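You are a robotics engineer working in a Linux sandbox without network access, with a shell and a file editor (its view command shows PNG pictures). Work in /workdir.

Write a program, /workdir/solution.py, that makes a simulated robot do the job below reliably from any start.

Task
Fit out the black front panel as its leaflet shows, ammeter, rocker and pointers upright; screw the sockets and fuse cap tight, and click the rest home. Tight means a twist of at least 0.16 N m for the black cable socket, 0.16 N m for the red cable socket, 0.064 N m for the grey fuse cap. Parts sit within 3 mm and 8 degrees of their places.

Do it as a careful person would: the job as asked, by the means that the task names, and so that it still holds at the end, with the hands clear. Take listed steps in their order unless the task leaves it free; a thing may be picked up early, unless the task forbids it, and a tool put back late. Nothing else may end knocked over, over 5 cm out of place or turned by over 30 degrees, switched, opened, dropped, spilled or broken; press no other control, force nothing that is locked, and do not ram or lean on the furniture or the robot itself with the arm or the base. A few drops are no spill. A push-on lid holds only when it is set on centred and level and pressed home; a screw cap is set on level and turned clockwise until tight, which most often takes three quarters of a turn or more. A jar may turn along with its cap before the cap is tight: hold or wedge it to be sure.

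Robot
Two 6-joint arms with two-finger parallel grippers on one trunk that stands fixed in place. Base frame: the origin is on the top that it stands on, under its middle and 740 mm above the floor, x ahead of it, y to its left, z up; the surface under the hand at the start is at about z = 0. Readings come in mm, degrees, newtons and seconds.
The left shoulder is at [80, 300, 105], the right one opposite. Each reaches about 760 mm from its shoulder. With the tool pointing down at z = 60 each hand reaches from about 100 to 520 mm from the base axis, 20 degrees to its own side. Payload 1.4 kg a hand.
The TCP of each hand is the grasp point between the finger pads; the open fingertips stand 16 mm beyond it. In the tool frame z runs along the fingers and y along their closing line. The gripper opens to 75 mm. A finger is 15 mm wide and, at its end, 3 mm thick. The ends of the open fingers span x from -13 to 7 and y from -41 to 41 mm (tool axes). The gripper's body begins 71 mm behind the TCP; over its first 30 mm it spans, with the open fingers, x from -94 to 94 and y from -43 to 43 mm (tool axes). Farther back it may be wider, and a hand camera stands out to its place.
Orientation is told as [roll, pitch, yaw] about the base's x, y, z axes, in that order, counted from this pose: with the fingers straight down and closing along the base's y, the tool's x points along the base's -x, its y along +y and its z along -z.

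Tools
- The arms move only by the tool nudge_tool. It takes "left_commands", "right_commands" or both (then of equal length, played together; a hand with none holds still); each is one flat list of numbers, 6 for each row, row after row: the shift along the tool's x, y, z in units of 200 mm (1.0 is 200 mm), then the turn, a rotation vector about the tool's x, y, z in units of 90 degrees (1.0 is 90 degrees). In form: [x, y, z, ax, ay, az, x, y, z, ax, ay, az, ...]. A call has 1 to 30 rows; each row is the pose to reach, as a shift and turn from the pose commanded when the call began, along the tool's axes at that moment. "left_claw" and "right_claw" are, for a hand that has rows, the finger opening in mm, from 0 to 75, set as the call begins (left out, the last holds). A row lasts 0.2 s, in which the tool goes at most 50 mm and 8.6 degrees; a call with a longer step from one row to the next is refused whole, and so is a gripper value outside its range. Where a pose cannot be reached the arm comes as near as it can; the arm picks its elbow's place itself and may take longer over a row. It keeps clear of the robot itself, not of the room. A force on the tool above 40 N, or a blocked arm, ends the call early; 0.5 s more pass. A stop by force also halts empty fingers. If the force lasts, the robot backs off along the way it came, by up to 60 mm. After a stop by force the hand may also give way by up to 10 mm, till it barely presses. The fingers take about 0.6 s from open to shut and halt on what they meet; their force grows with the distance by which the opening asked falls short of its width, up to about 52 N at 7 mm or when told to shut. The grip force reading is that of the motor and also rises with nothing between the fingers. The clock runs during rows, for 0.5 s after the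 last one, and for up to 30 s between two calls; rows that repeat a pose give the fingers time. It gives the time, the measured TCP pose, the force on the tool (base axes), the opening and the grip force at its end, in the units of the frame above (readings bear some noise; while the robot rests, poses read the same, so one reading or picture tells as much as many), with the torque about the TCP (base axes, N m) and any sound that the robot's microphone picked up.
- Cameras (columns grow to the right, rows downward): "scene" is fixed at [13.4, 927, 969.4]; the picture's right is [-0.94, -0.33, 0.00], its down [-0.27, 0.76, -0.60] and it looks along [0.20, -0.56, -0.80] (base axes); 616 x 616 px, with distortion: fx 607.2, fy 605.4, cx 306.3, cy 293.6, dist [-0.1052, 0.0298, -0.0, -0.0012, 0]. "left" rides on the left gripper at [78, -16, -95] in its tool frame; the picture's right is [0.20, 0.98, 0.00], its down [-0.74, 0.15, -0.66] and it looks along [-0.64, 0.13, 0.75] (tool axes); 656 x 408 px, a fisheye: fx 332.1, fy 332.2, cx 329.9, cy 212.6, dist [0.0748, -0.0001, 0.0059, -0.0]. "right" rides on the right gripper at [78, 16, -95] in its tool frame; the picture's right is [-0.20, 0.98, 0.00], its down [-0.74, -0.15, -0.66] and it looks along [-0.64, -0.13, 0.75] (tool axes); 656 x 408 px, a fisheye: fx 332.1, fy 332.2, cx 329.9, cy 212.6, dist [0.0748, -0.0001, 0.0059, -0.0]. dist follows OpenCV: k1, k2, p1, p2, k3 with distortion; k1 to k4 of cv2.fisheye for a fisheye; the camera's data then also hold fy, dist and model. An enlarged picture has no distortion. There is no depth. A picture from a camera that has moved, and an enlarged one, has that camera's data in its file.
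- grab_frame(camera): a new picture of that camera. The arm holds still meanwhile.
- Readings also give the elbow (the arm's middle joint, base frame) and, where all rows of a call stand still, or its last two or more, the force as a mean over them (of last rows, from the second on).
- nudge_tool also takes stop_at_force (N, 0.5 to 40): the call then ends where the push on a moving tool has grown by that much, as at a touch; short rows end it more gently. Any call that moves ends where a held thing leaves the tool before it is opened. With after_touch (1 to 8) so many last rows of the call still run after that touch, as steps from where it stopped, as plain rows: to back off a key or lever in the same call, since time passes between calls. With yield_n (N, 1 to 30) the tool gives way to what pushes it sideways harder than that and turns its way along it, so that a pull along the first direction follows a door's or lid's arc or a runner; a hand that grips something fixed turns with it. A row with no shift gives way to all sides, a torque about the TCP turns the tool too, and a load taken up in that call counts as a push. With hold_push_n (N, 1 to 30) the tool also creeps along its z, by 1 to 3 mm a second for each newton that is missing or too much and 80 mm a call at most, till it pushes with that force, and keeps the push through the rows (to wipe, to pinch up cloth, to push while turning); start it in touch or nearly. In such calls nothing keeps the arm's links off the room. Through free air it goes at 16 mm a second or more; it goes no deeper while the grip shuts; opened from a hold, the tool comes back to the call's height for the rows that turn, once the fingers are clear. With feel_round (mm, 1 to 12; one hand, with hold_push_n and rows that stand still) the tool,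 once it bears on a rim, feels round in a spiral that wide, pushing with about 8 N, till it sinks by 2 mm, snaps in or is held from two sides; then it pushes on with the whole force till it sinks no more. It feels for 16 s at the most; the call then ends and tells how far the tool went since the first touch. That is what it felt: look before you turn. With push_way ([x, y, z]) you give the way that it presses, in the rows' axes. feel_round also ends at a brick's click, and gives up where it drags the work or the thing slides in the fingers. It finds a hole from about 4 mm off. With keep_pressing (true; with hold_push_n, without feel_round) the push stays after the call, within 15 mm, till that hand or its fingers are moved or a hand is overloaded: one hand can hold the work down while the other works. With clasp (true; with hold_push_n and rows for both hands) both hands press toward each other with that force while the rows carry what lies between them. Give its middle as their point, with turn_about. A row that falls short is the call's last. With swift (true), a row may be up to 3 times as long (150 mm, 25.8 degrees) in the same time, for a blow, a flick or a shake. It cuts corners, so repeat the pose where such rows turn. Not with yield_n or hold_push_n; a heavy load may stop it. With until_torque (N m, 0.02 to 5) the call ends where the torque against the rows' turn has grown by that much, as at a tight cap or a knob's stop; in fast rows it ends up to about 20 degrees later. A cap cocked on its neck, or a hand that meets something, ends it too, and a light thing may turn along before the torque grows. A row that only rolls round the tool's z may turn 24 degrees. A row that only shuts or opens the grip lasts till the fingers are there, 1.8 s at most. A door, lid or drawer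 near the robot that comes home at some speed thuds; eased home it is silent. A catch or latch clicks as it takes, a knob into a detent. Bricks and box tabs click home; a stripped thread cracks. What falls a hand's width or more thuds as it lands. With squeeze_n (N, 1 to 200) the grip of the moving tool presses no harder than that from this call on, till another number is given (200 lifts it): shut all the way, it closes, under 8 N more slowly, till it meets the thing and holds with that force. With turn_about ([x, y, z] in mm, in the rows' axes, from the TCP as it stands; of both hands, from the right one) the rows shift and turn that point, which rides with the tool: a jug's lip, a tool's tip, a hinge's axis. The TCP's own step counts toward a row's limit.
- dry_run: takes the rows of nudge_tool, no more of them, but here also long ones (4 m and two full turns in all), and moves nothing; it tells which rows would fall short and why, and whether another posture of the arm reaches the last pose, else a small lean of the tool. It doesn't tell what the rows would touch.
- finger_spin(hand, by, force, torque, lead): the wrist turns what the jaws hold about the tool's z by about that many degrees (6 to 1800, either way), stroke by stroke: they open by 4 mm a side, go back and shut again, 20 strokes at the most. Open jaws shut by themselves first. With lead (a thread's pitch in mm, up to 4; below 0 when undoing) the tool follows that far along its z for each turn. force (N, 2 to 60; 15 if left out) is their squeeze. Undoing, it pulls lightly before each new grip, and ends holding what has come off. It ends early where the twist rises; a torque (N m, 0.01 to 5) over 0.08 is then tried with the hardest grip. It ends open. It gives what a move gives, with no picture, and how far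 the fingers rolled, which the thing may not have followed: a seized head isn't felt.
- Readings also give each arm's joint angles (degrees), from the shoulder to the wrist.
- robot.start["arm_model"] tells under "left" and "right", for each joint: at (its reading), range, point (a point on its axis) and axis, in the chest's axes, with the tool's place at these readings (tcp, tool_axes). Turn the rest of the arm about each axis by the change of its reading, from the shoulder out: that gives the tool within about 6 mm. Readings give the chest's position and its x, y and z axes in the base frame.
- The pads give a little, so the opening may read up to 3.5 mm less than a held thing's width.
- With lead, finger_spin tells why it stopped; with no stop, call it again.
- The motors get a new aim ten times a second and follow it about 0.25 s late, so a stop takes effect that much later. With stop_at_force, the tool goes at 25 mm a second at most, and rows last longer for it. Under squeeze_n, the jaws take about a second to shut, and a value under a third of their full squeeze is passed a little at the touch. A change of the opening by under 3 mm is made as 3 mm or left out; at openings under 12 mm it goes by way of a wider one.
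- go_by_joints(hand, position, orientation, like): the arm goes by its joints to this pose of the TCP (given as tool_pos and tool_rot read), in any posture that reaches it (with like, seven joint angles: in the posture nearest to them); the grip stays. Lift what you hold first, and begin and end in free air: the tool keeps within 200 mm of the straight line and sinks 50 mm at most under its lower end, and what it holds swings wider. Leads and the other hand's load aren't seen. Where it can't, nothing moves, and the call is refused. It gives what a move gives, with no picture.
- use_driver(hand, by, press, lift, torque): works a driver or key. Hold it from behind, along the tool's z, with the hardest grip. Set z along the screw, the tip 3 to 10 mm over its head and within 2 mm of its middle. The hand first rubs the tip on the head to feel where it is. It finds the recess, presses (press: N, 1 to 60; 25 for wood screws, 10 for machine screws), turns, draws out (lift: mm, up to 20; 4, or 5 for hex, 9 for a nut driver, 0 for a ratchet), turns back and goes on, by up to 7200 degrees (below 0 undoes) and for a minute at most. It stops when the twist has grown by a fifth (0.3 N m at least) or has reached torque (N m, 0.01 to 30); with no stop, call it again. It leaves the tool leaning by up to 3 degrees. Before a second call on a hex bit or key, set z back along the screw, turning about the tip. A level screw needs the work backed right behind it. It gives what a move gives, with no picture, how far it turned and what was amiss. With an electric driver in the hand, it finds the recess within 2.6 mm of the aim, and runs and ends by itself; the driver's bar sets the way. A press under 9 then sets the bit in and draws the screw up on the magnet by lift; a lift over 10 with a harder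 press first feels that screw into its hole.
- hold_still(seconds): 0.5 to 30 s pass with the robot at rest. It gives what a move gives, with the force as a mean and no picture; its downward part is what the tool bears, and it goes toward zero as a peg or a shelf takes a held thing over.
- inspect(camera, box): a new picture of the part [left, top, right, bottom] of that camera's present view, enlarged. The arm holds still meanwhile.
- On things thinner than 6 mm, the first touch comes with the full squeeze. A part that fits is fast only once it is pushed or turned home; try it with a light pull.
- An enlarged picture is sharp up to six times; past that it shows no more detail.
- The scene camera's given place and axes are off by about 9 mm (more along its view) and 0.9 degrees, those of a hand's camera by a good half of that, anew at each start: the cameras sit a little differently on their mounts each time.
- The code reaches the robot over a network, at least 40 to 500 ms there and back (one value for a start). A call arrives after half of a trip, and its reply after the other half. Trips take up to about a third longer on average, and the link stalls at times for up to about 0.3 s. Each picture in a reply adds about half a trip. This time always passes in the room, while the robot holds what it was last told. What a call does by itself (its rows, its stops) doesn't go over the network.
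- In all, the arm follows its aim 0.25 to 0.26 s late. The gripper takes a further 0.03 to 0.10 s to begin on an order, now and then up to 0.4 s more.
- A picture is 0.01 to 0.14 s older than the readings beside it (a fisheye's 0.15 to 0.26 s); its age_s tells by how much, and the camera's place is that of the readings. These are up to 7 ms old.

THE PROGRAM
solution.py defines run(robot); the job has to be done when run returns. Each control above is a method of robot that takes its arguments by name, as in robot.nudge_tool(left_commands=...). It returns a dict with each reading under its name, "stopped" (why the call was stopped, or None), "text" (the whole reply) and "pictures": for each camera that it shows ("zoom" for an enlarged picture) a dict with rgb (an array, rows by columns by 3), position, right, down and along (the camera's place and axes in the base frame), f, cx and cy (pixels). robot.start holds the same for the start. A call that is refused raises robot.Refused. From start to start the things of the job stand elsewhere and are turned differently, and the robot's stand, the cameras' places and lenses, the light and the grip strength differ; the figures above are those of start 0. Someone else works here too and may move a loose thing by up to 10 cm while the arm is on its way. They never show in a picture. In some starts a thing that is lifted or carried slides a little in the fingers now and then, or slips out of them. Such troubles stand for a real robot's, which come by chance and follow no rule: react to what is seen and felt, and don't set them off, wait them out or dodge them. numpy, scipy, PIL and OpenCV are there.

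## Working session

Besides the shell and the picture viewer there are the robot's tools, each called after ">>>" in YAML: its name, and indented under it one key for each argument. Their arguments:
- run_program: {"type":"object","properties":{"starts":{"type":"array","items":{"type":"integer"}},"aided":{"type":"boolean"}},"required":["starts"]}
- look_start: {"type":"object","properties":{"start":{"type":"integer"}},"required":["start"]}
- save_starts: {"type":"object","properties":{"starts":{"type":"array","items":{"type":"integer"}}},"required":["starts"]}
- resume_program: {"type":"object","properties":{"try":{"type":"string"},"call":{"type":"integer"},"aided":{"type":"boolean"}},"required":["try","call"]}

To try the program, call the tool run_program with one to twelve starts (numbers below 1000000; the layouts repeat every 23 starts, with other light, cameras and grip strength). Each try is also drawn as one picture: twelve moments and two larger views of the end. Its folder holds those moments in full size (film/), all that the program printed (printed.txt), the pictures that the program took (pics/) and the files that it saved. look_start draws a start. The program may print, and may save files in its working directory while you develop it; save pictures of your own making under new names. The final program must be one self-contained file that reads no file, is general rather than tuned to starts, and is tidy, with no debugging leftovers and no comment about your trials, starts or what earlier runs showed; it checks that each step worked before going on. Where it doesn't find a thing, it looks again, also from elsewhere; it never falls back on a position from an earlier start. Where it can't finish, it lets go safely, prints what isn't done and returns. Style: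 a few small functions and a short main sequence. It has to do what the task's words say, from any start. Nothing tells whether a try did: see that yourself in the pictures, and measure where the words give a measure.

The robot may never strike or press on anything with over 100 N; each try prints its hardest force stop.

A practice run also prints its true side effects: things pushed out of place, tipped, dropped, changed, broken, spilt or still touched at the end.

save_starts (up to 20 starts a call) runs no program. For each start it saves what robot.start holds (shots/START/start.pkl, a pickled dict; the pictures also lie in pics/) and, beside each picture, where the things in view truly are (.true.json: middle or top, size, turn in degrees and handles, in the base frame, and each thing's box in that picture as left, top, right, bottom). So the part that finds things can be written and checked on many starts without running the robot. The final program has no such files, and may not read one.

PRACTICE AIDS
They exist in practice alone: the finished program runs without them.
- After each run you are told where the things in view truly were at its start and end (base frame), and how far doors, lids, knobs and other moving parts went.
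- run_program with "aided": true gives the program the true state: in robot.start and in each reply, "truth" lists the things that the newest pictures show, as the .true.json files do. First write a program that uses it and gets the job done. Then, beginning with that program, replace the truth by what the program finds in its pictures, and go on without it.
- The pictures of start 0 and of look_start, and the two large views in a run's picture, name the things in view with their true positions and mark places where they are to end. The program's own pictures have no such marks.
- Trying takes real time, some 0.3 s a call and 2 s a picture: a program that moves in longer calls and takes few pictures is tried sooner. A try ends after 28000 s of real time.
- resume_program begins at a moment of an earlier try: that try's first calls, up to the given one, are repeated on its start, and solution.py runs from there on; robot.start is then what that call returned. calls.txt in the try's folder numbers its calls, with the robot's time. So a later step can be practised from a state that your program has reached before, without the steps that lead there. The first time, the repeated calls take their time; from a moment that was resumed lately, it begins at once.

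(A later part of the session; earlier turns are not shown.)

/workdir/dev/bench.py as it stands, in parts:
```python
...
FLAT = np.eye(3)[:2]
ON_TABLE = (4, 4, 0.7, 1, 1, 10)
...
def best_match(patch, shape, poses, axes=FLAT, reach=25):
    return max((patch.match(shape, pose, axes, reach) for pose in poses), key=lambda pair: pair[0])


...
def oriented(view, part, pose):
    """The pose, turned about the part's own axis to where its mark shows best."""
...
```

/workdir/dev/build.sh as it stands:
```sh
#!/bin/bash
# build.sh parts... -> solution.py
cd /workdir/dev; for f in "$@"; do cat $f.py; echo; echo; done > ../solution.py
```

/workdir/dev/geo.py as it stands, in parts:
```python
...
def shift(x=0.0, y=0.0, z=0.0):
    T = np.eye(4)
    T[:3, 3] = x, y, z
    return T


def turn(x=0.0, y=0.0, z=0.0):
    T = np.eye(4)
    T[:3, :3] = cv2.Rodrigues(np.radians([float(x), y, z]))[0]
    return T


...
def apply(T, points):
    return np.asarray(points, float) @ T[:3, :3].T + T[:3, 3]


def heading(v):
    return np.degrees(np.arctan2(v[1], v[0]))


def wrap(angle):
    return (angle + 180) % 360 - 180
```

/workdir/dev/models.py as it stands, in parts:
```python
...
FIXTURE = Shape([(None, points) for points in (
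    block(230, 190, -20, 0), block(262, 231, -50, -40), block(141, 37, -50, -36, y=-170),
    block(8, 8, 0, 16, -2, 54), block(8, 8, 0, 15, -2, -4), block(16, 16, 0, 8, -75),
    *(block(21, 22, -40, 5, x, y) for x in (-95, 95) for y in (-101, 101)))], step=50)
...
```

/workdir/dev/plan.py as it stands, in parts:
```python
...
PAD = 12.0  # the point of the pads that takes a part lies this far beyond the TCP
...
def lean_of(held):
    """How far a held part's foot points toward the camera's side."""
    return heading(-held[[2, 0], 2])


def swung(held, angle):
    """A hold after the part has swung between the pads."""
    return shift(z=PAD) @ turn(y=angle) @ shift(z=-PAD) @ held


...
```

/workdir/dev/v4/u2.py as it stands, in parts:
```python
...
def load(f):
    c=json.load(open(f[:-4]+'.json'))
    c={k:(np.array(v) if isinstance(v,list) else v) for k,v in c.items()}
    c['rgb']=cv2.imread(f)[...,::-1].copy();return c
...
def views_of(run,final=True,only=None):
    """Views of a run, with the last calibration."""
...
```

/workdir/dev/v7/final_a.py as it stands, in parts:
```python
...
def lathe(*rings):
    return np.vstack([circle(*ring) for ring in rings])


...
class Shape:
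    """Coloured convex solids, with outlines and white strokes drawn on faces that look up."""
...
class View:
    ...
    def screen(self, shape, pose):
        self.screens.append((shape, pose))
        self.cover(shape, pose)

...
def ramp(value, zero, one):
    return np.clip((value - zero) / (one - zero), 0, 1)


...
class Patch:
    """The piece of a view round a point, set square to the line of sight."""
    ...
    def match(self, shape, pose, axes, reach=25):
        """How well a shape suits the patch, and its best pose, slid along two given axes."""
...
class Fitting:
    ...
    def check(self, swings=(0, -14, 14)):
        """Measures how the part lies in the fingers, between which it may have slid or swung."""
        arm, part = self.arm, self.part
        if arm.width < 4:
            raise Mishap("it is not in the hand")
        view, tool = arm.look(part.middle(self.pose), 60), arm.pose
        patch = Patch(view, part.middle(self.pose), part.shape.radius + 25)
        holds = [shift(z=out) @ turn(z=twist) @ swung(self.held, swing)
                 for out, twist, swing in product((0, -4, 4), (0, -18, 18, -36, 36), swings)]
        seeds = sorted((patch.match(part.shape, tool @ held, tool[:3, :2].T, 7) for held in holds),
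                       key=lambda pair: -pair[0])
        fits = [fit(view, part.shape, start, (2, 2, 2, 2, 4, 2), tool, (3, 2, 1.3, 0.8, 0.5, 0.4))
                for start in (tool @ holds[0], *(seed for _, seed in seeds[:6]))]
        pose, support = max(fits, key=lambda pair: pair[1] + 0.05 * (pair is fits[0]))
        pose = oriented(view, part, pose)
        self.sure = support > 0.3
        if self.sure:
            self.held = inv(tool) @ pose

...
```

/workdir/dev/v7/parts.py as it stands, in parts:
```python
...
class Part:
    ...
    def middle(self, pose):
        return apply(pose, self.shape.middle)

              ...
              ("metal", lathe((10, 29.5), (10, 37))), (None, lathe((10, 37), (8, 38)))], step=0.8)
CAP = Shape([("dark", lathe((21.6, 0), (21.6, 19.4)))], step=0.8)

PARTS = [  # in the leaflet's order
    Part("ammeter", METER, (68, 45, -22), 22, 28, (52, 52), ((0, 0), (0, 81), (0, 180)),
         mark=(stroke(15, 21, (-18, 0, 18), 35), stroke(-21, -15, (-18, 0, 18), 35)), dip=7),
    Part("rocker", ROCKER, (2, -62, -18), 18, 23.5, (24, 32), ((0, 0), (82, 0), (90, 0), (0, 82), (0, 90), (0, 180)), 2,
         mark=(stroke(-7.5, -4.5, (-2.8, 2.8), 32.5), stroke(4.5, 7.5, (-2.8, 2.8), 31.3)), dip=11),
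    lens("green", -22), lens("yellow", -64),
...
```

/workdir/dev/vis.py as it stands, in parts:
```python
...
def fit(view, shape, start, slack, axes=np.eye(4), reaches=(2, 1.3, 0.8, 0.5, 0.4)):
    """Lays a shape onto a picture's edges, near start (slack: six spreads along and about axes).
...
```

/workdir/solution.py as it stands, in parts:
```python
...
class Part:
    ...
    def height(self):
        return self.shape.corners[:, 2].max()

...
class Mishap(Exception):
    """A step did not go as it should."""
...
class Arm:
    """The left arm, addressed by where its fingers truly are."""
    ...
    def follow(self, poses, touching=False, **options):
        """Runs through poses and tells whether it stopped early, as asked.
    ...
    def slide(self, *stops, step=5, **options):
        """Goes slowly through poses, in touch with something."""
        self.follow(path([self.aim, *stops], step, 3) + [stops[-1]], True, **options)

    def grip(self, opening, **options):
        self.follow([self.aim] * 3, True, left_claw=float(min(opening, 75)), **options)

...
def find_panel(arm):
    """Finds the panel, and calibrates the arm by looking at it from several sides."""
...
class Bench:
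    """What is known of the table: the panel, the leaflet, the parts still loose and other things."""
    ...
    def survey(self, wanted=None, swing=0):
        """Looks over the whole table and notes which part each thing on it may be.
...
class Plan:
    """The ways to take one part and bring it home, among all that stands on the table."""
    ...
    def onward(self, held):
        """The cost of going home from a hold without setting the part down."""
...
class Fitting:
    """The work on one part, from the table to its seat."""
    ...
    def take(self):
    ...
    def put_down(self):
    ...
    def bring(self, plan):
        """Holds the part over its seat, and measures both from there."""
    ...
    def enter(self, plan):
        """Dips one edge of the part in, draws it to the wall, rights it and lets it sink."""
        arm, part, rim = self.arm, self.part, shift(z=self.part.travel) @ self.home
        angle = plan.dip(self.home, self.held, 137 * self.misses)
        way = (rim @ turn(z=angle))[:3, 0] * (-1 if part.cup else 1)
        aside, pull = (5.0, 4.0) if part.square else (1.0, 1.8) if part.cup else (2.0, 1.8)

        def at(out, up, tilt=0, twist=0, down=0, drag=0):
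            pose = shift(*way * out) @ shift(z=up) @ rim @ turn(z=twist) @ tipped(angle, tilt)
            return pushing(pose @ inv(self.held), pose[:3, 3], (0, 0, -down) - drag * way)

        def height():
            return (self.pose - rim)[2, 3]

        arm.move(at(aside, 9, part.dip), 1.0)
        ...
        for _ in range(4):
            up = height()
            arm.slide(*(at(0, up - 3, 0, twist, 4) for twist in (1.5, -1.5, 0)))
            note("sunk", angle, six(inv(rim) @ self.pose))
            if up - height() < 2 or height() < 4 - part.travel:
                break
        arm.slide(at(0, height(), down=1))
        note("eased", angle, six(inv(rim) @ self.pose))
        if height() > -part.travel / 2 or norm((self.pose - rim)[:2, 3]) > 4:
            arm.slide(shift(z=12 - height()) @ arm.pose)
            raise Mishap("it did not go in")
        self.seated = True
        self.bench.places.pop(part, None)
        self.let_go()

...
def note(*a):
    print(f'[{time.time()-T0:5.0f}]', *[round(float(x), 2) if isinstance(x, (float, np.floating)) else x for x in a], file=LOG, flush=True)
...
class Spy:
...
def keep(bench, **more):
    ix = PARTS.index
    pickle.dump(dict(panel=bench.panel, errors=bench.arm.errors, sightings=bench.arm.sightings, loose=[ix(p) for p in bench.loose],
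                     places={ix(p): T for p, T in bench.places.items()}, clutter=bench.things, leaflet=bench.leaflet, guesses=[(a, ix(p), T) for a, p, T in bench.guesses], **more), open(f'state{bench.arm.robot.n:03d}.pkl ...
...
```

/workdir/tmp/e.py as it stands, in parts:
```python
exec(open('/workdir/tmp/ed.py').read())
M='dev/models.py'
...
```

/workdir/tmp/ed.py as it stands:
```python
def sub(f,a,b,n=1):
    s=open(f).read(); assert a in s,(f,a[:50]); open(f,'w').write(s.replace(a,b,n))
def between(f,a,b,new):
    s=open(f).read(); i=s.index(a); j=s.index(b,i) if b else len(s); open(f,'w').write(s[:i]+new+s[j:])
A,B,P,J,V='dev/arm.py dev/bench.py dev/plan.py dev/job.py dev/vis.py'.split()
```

View /workdir/tmp/o.png

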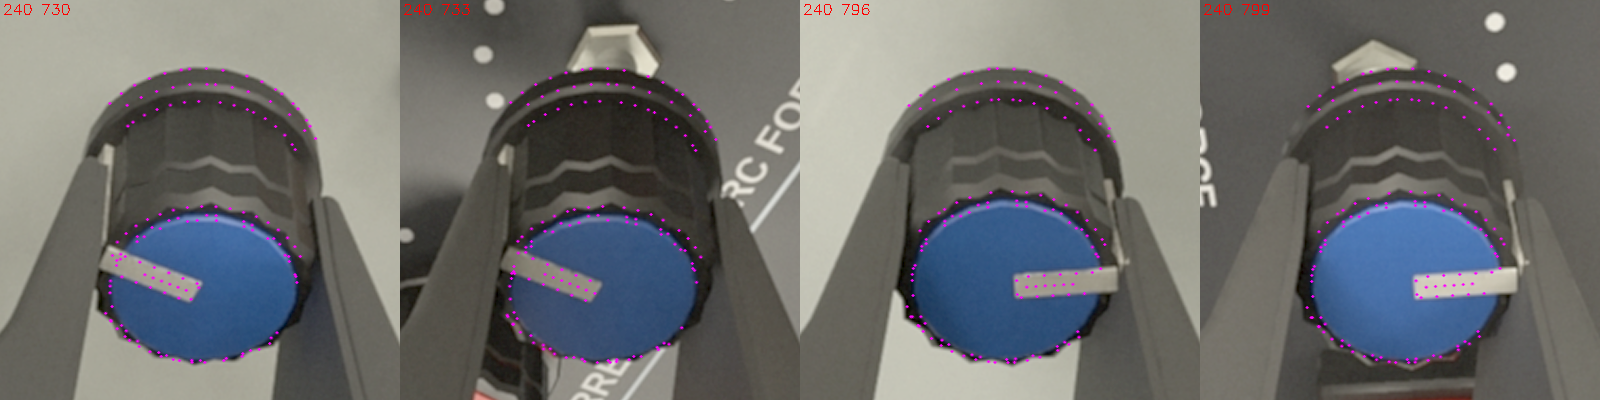

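```bash
cd /workdir; cat > tmp/q23.py <<'E'
import sys; sys.argv=['x']
exec(open('/workdir/dev/u2.py').read())
import re
def vec(s): return np.array(re.findall(r'-?\d+\.?\d*',s),float)
rows=[]
for f in sorted(glob.glob('runs/02[79]_*/log.txt')+glob.glob('runs/031_*/log.txt')):
    d=f.split('/')[1];recs={r['n']:r for r in pickle.load(open(f'runs/{d}/recs.pkl','rb')) if 'held' in r};part=None;H=None;cur={};tries=0
    for l in open(f):
        l=l[8:].strip()
        if l.startswith('====='): part=l[6:]
        if not part or 'knob' not in part: continue
        m=re.match(r'#(\d+)',l)
        if m and int(m[1]) in recs: H=recs[int(m[1])]['held']
        if l.startswith('grasp off'): tries=0
        for k in ('dipped','wiggled','eased'):
            if l.startswith(k): cur[k]=vec(l)
        if l.startswith('eased'):
            tries+=1;rows.append((d,part,tries,round(heading(H[:,0])),round(lean_of(H)),cur['dipped'][0],cur['dipped'][1:4],cur['wiggled'][1:4],cur['eased'][3]<-6,apply(inv(H),(0,0,PAD))))
for name in ('red knob','blue knob'):
    R=[r for r in rows if r[1]==name and r[2]==1]
    print(name,'ok  ',[(r[3],r[4],float(r[6][2].round(1))) for r in sorted(R,key=lambda r:r[3]) if r[8]])
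    print(name,'fail',[(r[3],r[4],float(r[6][2].round(1))) for r in sorted(R,key=lambda r:r[3]) if not r[8]])
for r in rows:
    if not r[8] or r[2]>1: print(r[0][:3],r[0][9:],r[1][:3],r[2],'yaw',r[3],'lean',r[4],'ang',int(r[5]),r[6].round(1),r[7].round(1),'OK' if r[8] else '')
E
python3 tmp/q23.py
```

```text
red knob ok   [(-179, -2, 2.1), (-179, -1, -2.0), (-179, -1, 2.0), (-165, 0, -2.4), (-164, 0, -0.0), (-133, 9, -1.8), (-132, 15, -1.5), (-132, 9, 3.3), (-77, 7, 2.5), (-59, -1, -0.7), (-58, -1, -0.5), (-44, -1, 2.6), (-30, 0, 2.2), (89, -1, -1.9), (91, -3, -1.2), (105, 0, -1.8), (121, 0, 1.1), (133, -17, 0.5), (133, -1, -2.0), (134, 10, 2.3), (135, 5, 0.5), (135, 0, -3.7), (150, -1, -0.8), (165, -1, -3.6), (165, 0, 2.8)]
red knob fail [(-150, 0, 3.2), (-134, 15, 2.8), (-131, 14, 2.6), (-119, 14, 2.8), (-45, -1, 2.8), (-44, -1, 3.4), (105, -1, 2.8), (106, -3, 6.0), (165, 0, -1.3)]
blue knob ok   [(-166, 1, -2.0), (-166, 6, 0.8), (-165, 1, 0.6), (-165, 1, 0.8), (-165, 14, 1.4), (-165, 0, -1.7), (-164, 6, -3.1), (-137, 1, -3.0), (-136, 2, 0.6), (-136, 1, 1.1), (-136, -4, 1.0), (-122, 2, -1.3), (-121, 1, -1.8), (-89, 1, -2.7), (-89, 1, -0.6), (-75, 0, -1.4), (-74, 0, -3.0), (-60, 1, 0.5), (-60, 1, -1.8), (-59, 1, -0.8), (74, -4, 0.6), (75, 1, -2.4), (89, 1, 0.8), (90, 1, 0.4), (90, 1, 1.5), (90, 1, 2.2), (90, 1, -4.2), (91, 1, -1.8), (91, 1, 0.4), (106, 1, -3.2), (137, 1, -3.2), (166, 1, -0.5)]
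blue knob fail [(-75, 1, 1.9), (-73, 1, 2.0), (61, -2, 0.8), (62, -1, 10.6), (105, -15, 0.9), (121, 1, 1.6)]
027 14 red 1 yaw 105 lean -1 ang 0 [-0.2 -0.2  2.8] [ 2.8 -1.5  2.2] 
027 14 red 2 yaw 106 lean -1 ang 120 [ 1.2 -0.4  2.8] [-2.8  0.4 -6.7] OK
027 15 blu 1 yaw 62 lean -1 ang 0 [ 5.6 -0.  10.6] [ 7.2  0.6 12.7] 
027 15 blu 2 yaw 62 lean 3 ang 120 [ 0.8 -0.8 -0.1] [-0.7  1.3 -0.4] 
027 15 blu 3 yaw 62 lean 4 ang 270 [ 0.3  0.7 -0.5] [-0.9 -4.6 -5.8] OK
027 16 red 1 yaw -45 lean -1 ang 0 [0.4 1.2 2.8] [3.4 1.8 2.4] 
027 16 red 2 yaw -45 lean -1 ang 120 [2.2 0.2 3.4] [-1.6  4.8  2.7] 
027 16 red 3 yaw -45 lean -1 ang 270 [0.4 1.8 2.5] [-0.3 -2.6 -6.7] OK
027 17 blu 1 yaw 121 lean 1 ang 0 [-0.4  0.4  1.6] [ 1.9 -0.5  1. ] 
027 17 blu 2 yaw 121 lean 1 ang 120 [-0.2  0.4 -1.7] [ -2.    1.4 -10.5] OK
027 3 red 1 yaw -150 lean 0 ang 0 [-1.2 -1.2  3.2] [ 2.4 -1.7  2.6] 
027 3 red 2 yaw -150 lean 0 ang 120 [ 0.2 -0.5 -3.2] [ -1.1   1.8 -10.3] OK
027 6 red 1 yaw -134 lean 15 ang 0 [-0.6  0.   2.8] [ 2.  -0.9  2.4] 
027 6 red 2 yaw -135 lean 15 ang 150 [ 1.5 -0.2  2.9] [-0.6  1.4  2.5] 
027 6 red 3 yaw -134 lean 15 ang 270 [0.1 1.  2.4] [ 0.  -1.2  2.2] 
027 6 red 4 yaw -134 lean 15 ang 60 [ 0.9 -0.4  3.2] [2.5 3.4 2.4] 
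029 13 blu 1 yaw -73 lean 1 ang 0 [0.4 1.1 2. ] [7.2 2.7 1.3] 
029 13 blu 2 yaw -74 lean 1 ang 120 [ 0.2 -1.5  0.4] [-2.1  0.8 -9.7] OK
029 6 red 1 yaw -131 lean 14 ang 0 [-0.1  0.6  2.6] [5.  0.8 2.1] 
029 6 red 2 yaw -131 lean 14 ang 150 [ 1.8 -0.   2.2] [-0.3  1.5  1.8] 
029 6 red 3 yaw -130 lean 14 ang 270 [1.2 1.9 2. ] [ 1.4 -0.6  1.7] 
029 6 red 4 yaw -130 lean 14 ang 60 [ 1.3 -0.3  3.1] [4.9 4.4 2.2] 
029 8 blu 1 yaw 105 lean -15 ang 0 [-1.   0.4  0.9] [ 1.3 -0.   0.1] 
029 8 blu 2 yaw 105 lean -16 ang 120 [ 0.6 -1.   0.4] [-1.3 -0.8 -9.1] OK
031 231 red 1 yaw 165 lean 0 ang 0 [-1.1  0.5 -1.3] [ 1.4 -1.  -5. ] 
031 231 red 2 yaw 165 lean 0 ang 120 [-0.3 -0.2 -2.8] [-0.8  0.8 -8.9] OK
031 235 red 1 yaw -119 lean 14 ang 0 [1.1 0.8 2.8] [ 4.3 -0.2  2.7] 
031 235 red 2 yaw -119 lean 14 ang 120 [ 1.3 -0.7  2.4] [0.1 1.2 2.2] 
031 235 red 3 yaw -119 lean 14 ang 270 [0.9 1.  2.5] [-0.1 -3.  -8. ] OK
031 240 blu 1 yaw -75 lean 1 ang 0 [-0.1 -0.2  1.9] [5.5 0.6 1.4] 
031 240 blu 2 yaw -74 lean 1 ang 150 [ 2.2 -0.   2. ] [-0.3  1.5  1.4] 
031 240 blu 3 yaw -75 lean 1 ang 270 [ 0.4 -0.1  1.8] [ 0.2 -1.9  1.2] 
031 240 blu 4 yaw -74 lean 1 ang 30 [ 0.2 -0.3  2. ] [2.9 1.5 1.6] 
031 243 red 1 yaw 106 lean -3 ang 0 [0.6 0.5 6. ] [ 3.1 -1.3  5.2] 
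031 243 red 2 yaw 106 lean -2 ang 120 [ 0.4 -0.2  3.4] [-2.4  0.2 -6.9] OK
031 245 blu 1 yaw 61 lean -2 ang 0 [-1.  -0.1  0.8] [ 3.  -1.3  0.2] 
031 245 blu 2 yaw 60 lean -2 ang 150 [ 1.1 -0.2 -0.1] [-0.6  0.5 -0.4] 
031 245 blu 3 yaw 61 lean -3 ang 270 [-0.2  1.5 -0.2] [-0.6 -1.2 -0.5] 
031 245 blu 4 yaw 60 lean -2 ang 60 [-0.4 -0.   0.6] [ 0.   0.9 -0.1] 
031 246 red 1 yaw -44 lean -1 ang 0 [0.2 1.3 3.4] [2.7 1.2 2.6] 
031 246 red 2 yaw -44 lean -1 ang 120 [1.9 0.4 3.1] [-1.3  3.6  2.5] 
031 246 red 3 yaw -44 lean -1 ang 270 [1.1 2.  3.1] [ 0.9 -0.9  2.8] 
031 246 red 4 yaw -44 lean -1 ang 60 [-0.  -1.1  2.7] [-1.5  2.4 -6.4] OK
```

```bash
cd /workdir; python3 - <<'E'
exec(open('tmp/ed.py').read())
between(J,"        holds = [shift(z=out) @ turn(z=twist)","        pose = oriented(view, part, pose)",'''        starts = [self.pose]
        for out, swing in product((0, -4, 4), swings):
            poses = [tool @ shift(z=out) @ turn(z=twist) @ swung(self.held, swing) for twist in range(-36, 37, 18)]
            starts.append(best_match(patch, part.shape, poses, tool[:3, :2].T, 7)[1])
        fits = [fit(view, part.shape, start, (2, 2, 2, 2, 4, 2), tool, (3, 2, 1.3, 0.8, 0.5, 0.4)) for start in starts]

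        def worth(found):
            """A fit's support; a new hold has to be borne out better, the more so if a round part has swung."""
            swing = abs(wrap(lean_of(inv(tool) @ found[0]) - lean_of(self.held)))
            return found[1] + 0.05 * (found is fits[0]) - 0.12 * ramp(swing, 3, 12) * (not part.square)

        pose, support = max(fits, key=worth)
''')
sub('dev/parts.py','CAP = Shape([("dark", lathe((21.6, 0), (21.6, 19.4)))], step=0.8)','CAP = Shape([("dark", lathe((21.6, 0), (21.6, 15.5))), ("dark", lathe((21.6, 15.5), (21.6, 19), (20, 20)))], step=0.8)')
E
cat > tmp/q24.py <<'E'
import sys; sys.argv=['x']
exec(open('/workdir/dev/u2.py').read())
part=PARTS[7];OLD=Shape([("dark", lathe((21.6, 0), (21.6, 19.4)))], step=0.8);out=[]
for d in sorted(glob.glob('runs/029_*')+glob.glob('runs/031_*')):
    run=d.split('/')[1];f=sorted(glob.glob(d+'/s*_fusecap.png'),key=lambda f:int(f.split('/s')[-1].split('_')[0]))
    st=pickle.load(open(sorted(glob.glob(d+'/state*.pkl'))[0],'rb'))
    if 7 not in st['places']: continue
    for g in f[:2]:
        v=views_of(run,final=False,only=[int(g.split('/s')[-1].split('_')[0])])[0];v.screen(FIXTURE,st['panel']);row=[];T=st['places'][7]
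        for sh in (OLD,CAP):
            s,T1=Patch(v,part.middle(T),72).match(sh,T,FLAT,25);T2,sup=fit(v,sh,T1,ON_TABLE);row+=[s,sup,*T2[:3,3]]
        out.append(row)
out=np.array(out);print(len(out))
for k in (0,5): print('score',np.sort(out[:,k])[:5],np.median(out[:,k]).round(2),'support',np.sort(out[:,k+1])[:5],np.median(out[:,k+1]).round(2))
print(np.abs(out[:,2:5]-out[:,7:]).max(0))
E
python3 tmp/q24.py
```

```text
46
score [0.28 0.29 0.3  0.31 0.31] 0.4 support [0.29 0.29 0.3  0.33 0.33] 0.4
score [0.27 0.29 0.3  0.31 0.31] 0.4 support [0.28 0.3  0.31 0.31 0.31] 0.36
[0.31 0.22 0.48]
```

```bash
cd /workdir; cat dev/build.sh; cat > dev/e17.py <<'E'
def run(robot):
    robot = Spy(robot); arm = Arm(robot)
    panel = find_panel(arm); bench = Bench(arm, panel); bench.survey(); keep(bench)
    for part in PARTS[8:]:
        note('=====', part.name); w = Fitting(bench, part)
        try:
            for _ in range(4):
                w.take(); plan = Plan(bench, part)
                if plan.onward(w.held) < np.inf: break
                w.put_down()
            for k in range(3):
                for v in range(4):
                    w.variant = [(1.0, 1.8, 9), (2.5, 1.8, 9), (2.5, 1.8, 13), (2.0, 1.0, 9)][(v + k) % 4]; w.misses = k; part.dip = w.variant[2]
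                    w.bring(plan); note('VARIANT', w.variant)
                    try: w.enter(plan)
                    except Mishap as m: note('RESULT', m)
                    arm.follow([shift(z=up) @ arm.pose for up in (5, 10, 10)])
            w.put_down()
        except Exception: note('CRASH', traceback.format_exc()[-500:].replace('\n', ' ')); arm.grip(60); break
E
dev/build.sh geo kin vis models parts match arm panel bench plan job tail e17; python3 - <<'E'
exec(open('tmp/ed.py').read())
S='solution.py'
sub(S,"        aside, pull = (5.0, 4.0) if part.square else (1.0, 1.8) if part.cup else (2.0, 1.8)\n","        aside, pull = self.variant[:2]\n")
sub(S,"""        if height() > -part.travel / 2 or norm((self.pose - rim)[:2, 3]) > 4:
            arm.slide(shift(z=12 - height()) @ arm.pose)
            raise Mishap("it did not go in")
""","""        bad = height() > -part.travel / 2 or norm((self.pose - rim)[:2, 3]) > 4
        arm.slide(shift(z=12 - height()) @ arm.pose)
        raise Mishap("out" if bad else "in")
""")
E
python3 -c "compile(open('/workdir/solution.py').read(),'s','exec')"
```

```text
#!/bin/bash
# build.sh parts... -> solution.py
cd /workdir/dev; for f in "$@"; do cat $f.py; echo; echo; done > ../solution.py
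```

>>> run_program:
  starts: [240,245,246,235,6,16,13,15]
  aided: true

```text
start 240: the program ran to its end; ended at 553 s after 337 calls; force stops 0; side effects: none; picture: runs/032_start240/film.png
truly, at the start (base frame, mm): panel fuse middle [235.0, 288.0, 19.0], turned 71.0 degrees; ammeter middle [437.0, 456.0, 18.0], turned 142.0 degrees; mains rocker middle [465.0, 89.0, 12.0], turned 31.0 degrees; green lamp lens middle [588.0, 80.0, 8.0], turned -167.0 degrees; yellow lamp lens middle [373.0, 173.0, 8.0], turned -27.0 degrees; black cable socket middle [357.0, 490.0, 17.0], turned -139.0 degrees; red cable socket middle [91.0, 86.0, 17.0], turned -171.0 degrees; grey fuse cap middle [146.0, 440.0, 10.0], turned 58.0 degrees; red pointer knob middle [159.0, 510.0, 11.0], turned 25.0 degrees; clear roller guard middle [265.0, -265.0, 6.0], turned -90.0 degrees; red guard knob middle [270.0, -385.0, 9.0], turned 180.0 degrees; panel leaflet middle [619.0, 348.0, 133.0], turned -89.0 degrees; yellow roller knob middle [390.0, -105.0, 9.0], turned 180.0 degrees; drive leaflet middle [629.0, -275.0, 133.0], turned -90.0 degrees; red scrap tray middle [350.0, -490.0, 15.0], turned -90.0 degrees; worn drive roller middle [460.0, -105.0, 6.0], turned -90.0 degrees
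truly, at the end (base frame, mm): panel fuse middle [235.0, 288.0, 19.0], turned 71.0 degrees; ammeter middle [437.0, 456.0, 18.0], turned 142.0 degrees; mains rocker middle [465.0, 89.0, 12.0], turned 31.0 degrees; green lamp lens middle [588.0, 80.0, 8.0], turned -167.0 degrees; yellow lamp lens middle [373.0, 173.0, 8.0], turned -27.0 degrees; black cable socket middle [357.0, 490.0, 17.0], turned -139.0 degrees; red cable socket middle [91.0, 86.0, 17.0], turned -171.0 degrees; grey fuse cap middle [146.0, 440.0, 10.0], turned 58.0 degrees; red pointer knob middle [186.0, 90.0, 11.0], turned -149.0 degrees; blue pointer knob middle [110.0, 495.0, 11.0], turned -177.0 degrees; clear roller guard middle [265.0, -265.0, 6.0], turned -90.0 degrees; red guard knob middle [270.0, -385.0, 9.0], turned 180.0 degrees; yellow roller knob middle [390.0, -105.0, 9.0], turned 180.0 degrees; drive leaflet middle [629.0, -275.0, 133.0], turned -90.0 degrees; red scrap tray middle [350.0, -490.0, 15.0], turned -90.0 degrees; worn drive roller middle [460.0, -105.0, 6.0], turned -90.0 degrees

start 245: the program ran to its end; ended at 597 s after 350 calls; force stops 0; side effects: none; picture: runs/032_start245/film.png
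truly, at the start (base frame, mm): panel fuse middle [410.0, 123.0, 19.0], turned 26.0 degrees; ammeter middle [335.0, 408.0, 18.0], turned -72.0 degrees; mains rocker middle [310.0, -105.0, 12.0], turned -169.0 degrees; green lamp lens middle [381.0, 10.0, 8.0], turned -136.0 degrees; yellow lamp lens middle [194.0, 78.0, 8.0], turned -17.0 degrees; black cable socket middle [269.0, 493.0, 17.0], turned 139.0 degrees; red cable socket middle [447.0, 14.0, 17.0], turned -54.0 degrees; grey fuse cap middle [216.0, 548.0, 10.0], turned -100.0 degrees; red pointer knob middle [224.0, 430.0, 11.0], turned 14.0 degrees; blue pointer knob middle [271.0, -39.0, 11.0], turned -102.0 degrees; panel leaflet middle [558.0, 298.0, 133.0], turned -89.0 degrees; drive leaflet middle [579.0, -325.0, 133.0], turned -90.0 degrees; worn drive roller middle [410.0, -155.0, 6.0], turned -90.0 degrees; yellow roller knob middle [340.0, -155.0, 9.0], turned 180.0 degrees; clear roller guard middle [215.0, -315.0, 6.0], turned -90.0 degrees; new drive roller middle [250.0, -155.0, 6.0], turned -65.0 degrees
truly, at the end (base frame, mm): panel fuse middle [410.0, 123.0, 19.0], turned 26.0 degrees; ammeter middle [335.0, 408.0, 18.0], turned -72.0 degrees; mains rocker middle [310.0, -105.0, 12.0], turned -169.0 degrees; green lamp lens middle [381.0, 10.0, 8.0], turned -136.0 degrees; yellow lamp lens middle [194.0, 78.0, 8.0], turned -17.0 degrees; red cable socket middle [447.0, 14.0, 17.0], turned -54.0 degrees; grey fuse cap middle [216.0, 548.0, 10.0], turned -100.0 degrees; red pointer knob middle [180.0, 443.0, 11.0], turned -50.0 degrees; blue pointer knob middle [243.0, 412.0, 11.0], turned 155.0 degrees; drive leaflet middle [579.0, -325.0, 133.0], turned -90.0 degrees; worn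 drive roller middle [410.0, -155.0, 6.0], turned -90.0 degrees; yellow roller knob middle [340.0, -155.0, 9.0], turned 180.0 degrees; clear roller guard middle [215.0, -315.0, 6.0], turned -90.0 degrees; new drive roller middle [250.0, -155.0, 6.0], turned -65.0 degrees; red guard knob middle [220.0, -435.0, 9.0], turned 180.0 degrees; red scrap tray middle [300.0, -540.0, 15.0], turned -90.0 degrees

start 246: the program ran to its end; ended at 573 s after 347 calls; force stops 0; side effects: none; picture: runs/032_start246/film.png
truly, at the start (base frame, mm): panel fuse middle [279.0, 148.0, 19.0], turned -39.0 degrees; ammeter middle [361.0, 625.0, 18.0], turned -19.0 degrees; mains rocker middle [368.0, 228.0, 17.0], turned -139.0 degrees; green lamp lens middle [173.0, 227.0, 8.0], turned 108.0 degrees; yellow lamp lens middle [159.0, 412.0, 8.0], turned 29.0 degrees; black cable socket middle [377.0, 707.0, 17.0], turned 147.0 degrees; red cable socket middle [429.0, 262.0, 17.0], turned 164.0 degrees; grey fuse cap middle [433.0, 590.0, 10.0], turned -149.0 degrees; red pointer knob middle [139.0, 620.0, 11.0], turned 153.0 degrees; blue pointer knob middle [202.0, 281.0, 11.0], turned 158.0 degrees; red scrap tray middle [300.0, -340.0, 15.0], turned -90.0 degrees; red guard knob middle [220.0, -235.0, 9.0], turned 180.0 degrees; drive leaflet middle [579.0, -125.0, 133.0], turned -90.0 degrees; clear roller guard middle [215.0, -115.0, 6.0], turned -90.0 degrees; worn drive roller middle [410.0, 45.0, 6.0], turned -90.0 degrees; yellow roller knob middle [340.0, 45.0, 9.0], turned 180.0 degrees
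truly, at the end (base frame, mm): ammeter middle [361.0, 625.0, 18.0], turned -19.0 degrees; mains rocker middle [368.0, 228.0, 17.0], turned -139.0 degrees; green lamp lens middle [173.0, 227.0, 8.0], turned 108.0 degrees; yellow lamp lens middle [159.0, 412.0, 8.0], turned 29.0 degrees; black cable socket middle [377.0, 707.0, 17.0], turned 147.0 degrees; red cable socket middle [429.0, 262.0, 17.0], turned 164.0 degrees; grey fuse cap middle [433.0, 590.0, 10.0], turned -149.0 degrees; red pointer knob middle [106.0, 499.0, 11.0], turned -59.0 degrees; blue pointer knob middle [210.0, 153.0, 11.0], turned 30.0 degrees; new drive roller middle [250.0, 45.0, 6.0], turned -65.0 degrees; red scrap tray middle [300.0, -340.0, 15.0], turned -90.0 degrees; yellow roller knob middle [340.0, 45.0, 9.0], turned 180.0 degrees; red guard knob middle [220.0, -235.0, 9.0], turned 180.0 degrees; worn drive roller middle [410.0, 45.0, 6.0], turned -90.0 degrees; drive leaflet middle [579.0, -125.0, 133.0], turned -90.0 degrees; clear roller guard middle [215.0, -115.0, 6.0], turned -90.0 degrees

start 235: the program ran to its end; ended at 673 s after 347 calls; force stops 0; side effects: none; picture: runs/032_start235/film.png
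truly, at the start (base frame, mm): panel fuse middle [220.0, 99.0, 19.0], turned -127.0 degrees; ammeter middle [411.0, 520.0, 18.0], turned -119.0 degrees; mains rocker middle [412.0, 22.0, 12.0], turned 61.0 degrees; green lamp lens middle [384.0, 215.0, 8.0], turned -121.0 degrees; yellow lamp lens middle [256.0, 199.0, 8.0], turned 88.0 degrees; black cable socket middle [150.0, 494.0, 17.0], turned 100.0 degrees; red cable socket middle [215.0, 257.0, 17.0], turned -114.0 degrees; grey fuse cap middle [269.0, 556.0, 10.0], turned 68.0 degrees; red pointer knob middle [218.0, 344.0, 11.0], turned -173.0 degrees; blue pointer knob middle [416.0, 114.0, 11.0], turned 34.0 degrees; red guard knob middle [270.0, -335.0, 9.0], turned 180.0 degrees; red scrap tray middle [350.0, -440.0, 15.0], turned -90.0 degrees; clear roller guard middle [265.0, -215.0, 6.0], turned -90.0 degrees; panel leaflet middle [620.0, 352.0, 133.0], turned -90.0 degrees; drive leaflet middle [629.0, -225.0, 133.0], turned -90.0 degrees; yellow roller knob middle [390.0, -55.0, 9.0], turned 180.0 degrees
truly, at the end (base frame, mm): panel fuse middle [220.0, 99.0, 19.0], turned -127.0 degrees; ammeter middle [411.0, 520.0, 18.0], turned -119.0 degrees; mains rocker middle [412.0, 22.0, 12.0], turned 61.0 degrees; green lamp lens middle [384.0, 215.0, 8.0], turned -121.0 degrees; yellow lamp lens middle [256.0, 199.0, 8.0], turned 88.0 degrees; black cable socket middle [150.0, 494.0, 17.0], turned 100.0 degrees; red cable socket middle [215.0, 257.0, 17.0], turned -114.0 degrees; grey fuse cap middle [269.0, 556.0, 10.0], turned 68.0 degrees; red pointer knob middle [141.0, 128.0, 11.0], turned -152.0 degrees; blue pointer knob middle [184.0, 424.0, 11.0], turned -169.0 degrees; red guard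 knob middle [270.0, -335.0, 9.0], turned 180.0 degrees; red scrap tray middle [350.0, -440.0, 15.0], turned -90.0 degrees; clear roller guard middle [265.0, -215.0, 6.0], turned -90.0 degrees; drive leaflet middle [629.0, -225.0, 133.0], turned -90.0 degrees; yellow roller knob middle [390.0, -55.0, 9.0], turned 180.0 degrees; worn drive roller middle [460.0, -55.0, 6.0], turned -90.0 degrees

start 6: the program crashed; ended at 108 s after 39 calls; force stops 0; side effects: none; picture: runs/032_start6/film.png
truly, at the start (base frame, mm): panel fuse middle [423.0, 182.0, 19.0], turned 101.0 degrees; ammeter middle [413.0, 582.0, 18.0], turned -57.0 degrees; mains rocker middle [460.0, 133.0, 12.0], turned 96.0 degrees; green lamp lens middle [170.0, 205.0, 8.0], turned 74.0 degrees; yellow lamp lens middle [327.0, 118.0, 8.0], turned -8.0 degrees; black cable socket middle [273.0, 544.0, 17.0], turned 150.0 degrees; red cable socket middle [295.0, 191.0, 17.0], turned -76.0 degrees; grey fuse cap middle [396.0, 657.0, 10.0], turned 169.0 degrees; red pointer knob middle [442.0, 662.0, 11.0], turned -91.0 degrees; blue pointer knob middle [172.0, 365.0, 11.0], turned -169.0 degrees; red scrap tray middle [350.0, -390.0, 15.0], turned -90.0 degrees; red guard knob middle [270.0, -285.0, 9.0], turned 180.0 degrees; clear roller guard middle [265.0, -165.0, 6.0], turned -90.0 degrees; drive leaflet middle [629.0, -175.0, 133.0], turned -90.0 degrees; yellow roller knob middle [390.0, -5.0, 9.0], turned 180.0 degrees; worn drive roller middle [460.0, -5.0, 6.0], turned -90.0 degrees
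truly, at the end (base frame, mm): panel fuse middle [423.0, 182.0, 19.0], turned 101.0 degrees; ammeter middle [413.0, 582.0, 18.0], turned -57.0 degrees; mains rocker middle [460.0, 133.0, 12.0], turned 96.0 degrees; green lamp lens middle [170.0, 205.0, 8.0], turned 74.0 degrees; yellow lamp lens middle [327.0, 118.0, 8.0], turned -8.0 degrees; black cable socket middle [273.0, 544.0, 17.0], turned 150.0 degrees; red cable socket middle [295.0, 191.0, 17.0], turned -76.0 degrees; grey fuse cap middle [396.0, 657.0, 10.0], turned 169.0 degrees; red pointer knob middle [442.0, 662.0, 11.0], turned -91.0 degrees; blue pointer knob middle [172.0, 365.0, 11.0], turned -169.0 degrees; red scrap tray middle [350.0, -390.0, 15.0], turned -90.0 degrees; red guard knob middle [270.0, -285.0, 9.0], turned 180.0 degrees; clear roller guard middle [265.0, -165.0, 6.0], turned -90.0 degrees; drive leaflet middle [629.0, -175.0, 133.0], turned -90.0 degrees; yellow roller knob middle [390.0, -5.0, 9.0], turned 180.0 degrees; worn drive roller middle [460.0, -5.0, 6.0], turned -90.0 degrees
Traceback (most recent call last):
  File "solution.py", line 1772, in run
    w.take(); plan = Plan(bench, part)
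    ~~~~~~^^
  File "solution.py", line 1438, in take
    arm.move(tool @ shift(z=-22), 2.5)
    ~~~~~~~~^^^^^^^^^^^^^^^^^^^^^^^^^^
  File "solution.py", line 752, in move
    raise Mishap("the hand is held up")
<run_path>.Mishap: the hand is held up

During handling of the above exception, another exception occurred:

Traceback (most recent call last):
  File "solution.py", line 1783, in run
    except Exception: note('CRASH', traceback.format_exc()[-500:].replace('\n', ' ')); arm.grip(60); break
                                    ^^^^^^^^^
NameError: name 'traceback' is not defined. Did you forget to import 'traceback'?

start 16: the program ran to its end; ended at 567 s after 344 calls; force stops 0; side effects: none; picture: runs/032_start16/film.png
truly, at the start (base frame, mm): panel fuse middle [279.0, 148.0, 19.0], turned -39.0 degrees; ammeter middle [361.0, 625.0, 18.0], turned -19.0 degrees; mains rocker middle [368.0, 228.0, 17.0], turned -139.0 degrees; green lamp lens middle [173.0, 227.0, 8.0], turned 108.0 degrees; yellow lamp lens middle [159.0, 412.0, 8.0], turned 29.0 degrees; black cable socket middle [377.0, 707.0, 17.0], turned 147.0 degrees; red cable socket middle [429.0, 262.0, 17.0], turned 164.0 degrees; grey fuse cap middle [433.0, 590.0, 10.0], turned -149.0 degrees; red pointer knob middle [139.0, 620.0, 11.0], turned 153.0 degrees; blue pointer knob middle [202.0, 281.0, 11.0], turned 158.0 degrees; red scrap tray middle [300.0, -340.0, 15.0], turned -90.0 degrees; red guard knob middle [220.0, -235.0, 9.0], turned 180.0 degrees; drive leaflet middle [579.0, -125.0, 133.0], turned -90.0 degrees; clear roller guard middle [215.0, -115.0, 6.0], turned -90.0 degrees; worn drive roller middle [410.0, 45.0, 6.0], turned -90.0 degrees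; yellow roller knob middle [340.0, 45.0, 9.0], turned 180.0 degrees
truly, at the end (base frame, mm): panel fuse middle [279.0, 148.0, 19.0], turned -39.0 degrees; ammeter middle [361.0, 625.0, 18.0], turned -19.0 degrees; mains rocker middle [368.0, 228.0, 17.0], turned -139.0 degrees; green lamp lens middle [173.0, 227.0, 8.0], turned 108.0 degrees; yellow lamp lens middle [159.0, 412.0, 8.0], turned 29.0 degrees; black cable socket middle [377.0, 707.0, 17.0], turned 147.0 degrees; red cable socket middle [429.0, 262.0, 17.0], turned 164.0 degrees; grey fuse cap middle [433.0, 590.0, 10.0], turned -149.0 degrees; red pointer knob middle [105.0, 493.0, 11.0], turned -59.0 degrees; blue pointer knob middle [106.0, 628.0, 11.0], turned -158.0 degrees; red scrap tray middle [300.0, -340.0, 15.0], turned -90.0 degrees; red guard knob middle [220.0, -235.0, 9.0], turned 180.0 degrees; drive leaflet middle [579.0, -125.0, 133.0], turned -90.0 degrees; clear roller guard middle [215.0, -115.0, 6.0], turned -90.0 degrees; worn drive roller middle [410.0, 45.0, 6.0], turned -90.0 degrees; yellow roller knob middle [340.0, 45.0, 9.0], turned 180.0 degrees

start 13: the program ran to its end; ended at 600 s after 345 calls; force stops 0; side effects: none; picture: runs/032_start13/film.png
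truly, at the start (base frame, mm): panel fuse middle [398.0, 124.0, 19.0], turned -167.0 degrees; ammeter middle [356.0, 640.0, 18.0], turned 57.0 degrees; mains rocker middle [454.0, 259.0, 12.0], turned 143.0 degrees; green lamp lens middle [205.0, 334.0, 8.0], turned 94.0 degrees; yellow lamp lens middle [220.0, 466.0, 8.0], turned 55.0 degrees; black cable socket middle [259.0, 580.0, 17.0], turned -178.0 degrees; red cable socket middle [168.0, 222.0, 17.0], turned 102.0 degrees; grey fuse cap middle [387.0, 551.0, 10.0], turned -118.0 degrees; red pointer knob middle [332.0, 534.0, 11.0], turned 75.0 degrees; blue pointer knob middle [262.0, 193.0, 11.0], turned -135.0 degrees; red scrap tray middle [350.0, -390.0, 15.0], turned -90.0 degrees; red guard knob middle [270.0, -285.0, 9.0], turned 180.0 degrees; clear roller guard middle [265.0, -165.0, 6.0], turned -90.0 degrees; drive leaflet middle [629.0, -175.0, 133.0], turned -90.0 degrees; yellow roller knob middle [390.0, -5.0, 9.0], turned 180.0 degrees; worn drive roller middle [460.0, -5.0, 6.0], turned -90.0 degrees
truly, at the end (base frame, mm): panel fuse middle [398.0, 124.0, 19.0], turned -167.0 degrees; ammeter middle [356.0, 640.0, 18.0], turned 57.0 degrees; mains rocker middle [454.0, 259.0, 12.0], turned 143.0 degrees; green lamp lens middle [205.0, 334.0, 8.0], turned 94.0 degrees; yellow lamp lens middle [220.0, 466.0, 8.0], turned 55.0 degrees; black cable socket middle [259.0, 580.0, 17.0], turned -178.0 degrees; red cable socket middle [168.0, 222.0, 17.0], turned 102.0 degrees; grey fuse cap middle [387.0, 551.0, 10.0], turned -118.0 degrees; red pointer knob middle [125.0, 475.0, 11.0], turned 120.0 degrees; blue pointer knob middle [245.0, 180.0, 11.0], turned 68.0 degrees; red scrap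 tray middle [350.0, -390.0, 15.0], turned -90.0 degrees; red guard knob middle [270.0, -285.0, 9.0], turned 180.0 degrees; new drive roller middle [300.0, -5.0, 6.0], turned -65.0 degrees; clear roller guard middle [265.0, -165.0, 6.0], turned -90.0 degrees; yellow roller knob middle [390.0, -5.0, 9.0], turned 180.0 degrees; drive leaflet middle [629.0, -175.0, 133.0], turned -90.0 degrees

start 15: the program ran to its end; ended at 562 s after 351 calls; force stops 0; side effects: none; picture: runs/032_start15/film.png
truly, at the start (base frame, mm): panel fuse middle [410.0, 123.0, 19.0], turned 26.0 degrees; ammeter middle [335.0, 408.0, 18.0], turned -72.0 degrees; mains rocker middle [310.0, -105.0, 12.0], turned -169.0 degrees; green lamp lens middle [381.0, 10.0, 8.0], turned -136.0 degrees; yellow lamp lens middle [194.0, 78.0, 8.0], turned -17.0 degrees; black cable socket middle [269.0, 493.0, 17.0], turned 139.0 degrees; red cable socket middle [447.0, 14.0, 17.0], turned -54.0 degrees; grey fuse cap middle [216.0, 548.0, 10.0], turned -100.0 degrees; red pointer knob middle [224.0, 430.0, 11.0], turned 14.0 degrees; blue pointer knob middle [271.0, -39.0, 11.0], turned -102.0 degrees; panel leaflet middle [558.0, 298.0, 133.0], turned -89.0 degrees; drive leaflet middle [579.0, -325.0, 133.0], turned -90.0 degrees; worn drive roller middle [410.0, -155.0, 6.0], turned -90.0 degrees; yellow roller knob middle [340.0, -155.0, 9.0], turned 180.0 degrees; clear roller guard middle [215.0, -315.0, 6.0], turned -90.0 degrees; new drive roller middle [250.0, -155.0, 6.0], turned -65.0 degrees
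truly, at the end (base frame, mm): panel fuse middle [410.0, 123.0, 19.0], turned 26.0 degrees; ammeter middle [335.0, 408.0, 18.0], turned -72.0 degrees; mains rocker middle [310.0, -105.0, 12.0], turned -169.0 degrees; green lamp lens middle [381.0, 10.0, 8.0], turned -136.0 degrees; yellow lamp lens middle [194.0, 78.0, 8.0], turned -17.0 degrees; black cable socket middle [269.0, 493.0, 17.0], turned 139.0 degrees; red cable socket middle [447.0, 14.0, 17.0], turned -54.0 degrees; grey fuse cap middle [216.0, 548.0, 10.0], turned -100.0 degrees; red pointer knob middle [181.0, 444.0, 11.0], turned 85.0 degrees; blue pointer knob middle [242.0, 413.0, 11.0], turned 155.0 degrees; drive leaflet middle [579.0, -325.0, 133.0], turned -90.0 degrees; worn drive roller middle [410.0, -155.0, 6.0], turned -90.0 degrees; yellow roller knob middle [340.0, -155.0, 9.0], turned 180.0 degrees; clear roller guard middle [215.0, -315.0, 6.0], turned -90.0 degrees; new drive roller middle [250.0, -155.0, 6.0], turned -65.0 degrees; red guard knob middle [220.0, -435.0, 9.0], turned 180.0 degrees
```

```bash
cd /workdir; cat > tmp/q25.py <<'E'
import glob,re,sys,collections,numpy as np
def vec(s): return np.array(re.findall(r'-?\d+\.?\d*',s),float)
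C=collections.defaultdict(list)
for f in sorted(glob.glob(f'runs/{sys.argv[1]}_*/log.txt')):
    row=collections.defaultdict(lambda:collections.defaultdict(str))
    for l in open(f):
        l=l[8:].strip()
        if l.startswith('====='): part=l[6:]
        if l.startswith('VARIANT'): v=l[8:]
        if l.startswith('dipped'): d=vec(l)
        if l.startswith('RESULT'): C[part,v].append((l[7:]=='in',d[3]));row[part][v]+='+' if l[7:]=='in' else '-' if l[7:]=='out' else '?'
    print(f.split('/')[1],{p[:3]:' '.join(r[k] for k in sorted(r)) for p,r in row.items()})
for k in sorted(C): print(k,sum(a for a,_ in C[k]),len(C[k]),'caught at dip',sum(z<-1 for _,z in C[k]))
E
python3 tmp/q25.py 032; tail -n 8 runs/032_start6/log.txt | cut -c1-200
```

```text
032_start13 {'red': '+++ -+- ++- ++-', 'blu': '+++ ++- +++ -++'}
032_start15 {'red': '+++ +-+ +++ +++', 'blu': '--+ --- +-- ---'}
032_start16 {'red': '+++ -+- ++- -+-', 'blu': '--- +-- +++ +--'}
032_start235 {'red': '--+ --- --- -+-', 'blu': '+++ +++ +++ +++'}
032_start240 {'red': '+++ +++ ++- ++-', 'blu': '+-+ +-+ +-- +--'}
032_start245 {'red': '+++ +-+ +++ +++', 'blu': '+-- +-- +-- +--'}
032_start246 {'red': '--- +-- ++- ++-', 'blu': '+-+ +-- +-+ +--'}
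032_start6 {}
('blue knob', '(1.0, 1.8, 9)') 12 21 caught at dip 4
('blue knob', '(2.0, 1.0, 9)') 10 21 caught at dip 6
('blue knob', '(2.5, 1.8, 13)') 14 21 caught at dip 4
('blue knob', '(2.5, 1.8, 9)') 9 21 caught at dip 1
('red knob', '(1.0, 1.8, 9)') 16 21 caught at dip 5
('red knob', '(2.0, 1.0, 9)') 10 21 caught at dip 3
('red knob', '(2.5, 1.8, 13)') 14 21 caught at dip 0
('red knob', '(2.5, 1.8, 9)') 14 21 caught at dip 2
[  178] measure red knob [('red knob', 0.61), ('red knob', 0.34), ('red knob', 0.33)]
[  178]   at [ 68.41 264.05 -39.29] low 0.02 tilt 1.0 yaw -0.24 0.42
[  178] plan 6.05 5.32 lean 15.0 tilt 15.12 pad [ 0. -0. 11.] open 44.6 direct
[  187] #37 nudge_ 27 {'left_claw': np.float64(44.60000000000028)} t 105.3 [434.2, 669.9, 75.1] F [-2.2, -2.5, -0.3] Tz -0.03 w 44.8 0.0 
[  190] #38 inspect
[  190] shows 1.0
[  190] confirm [10.04 13.25 -0.32] [-0.42 -0.09 -0.34] 0.22 0.22
[  192] #39 nudge_ 5  t 107.6 [430.5, 672.3, 28.6] F [-1.2, -2.2, 0.7] Tz -0.02 w 44.8 0.0 
```

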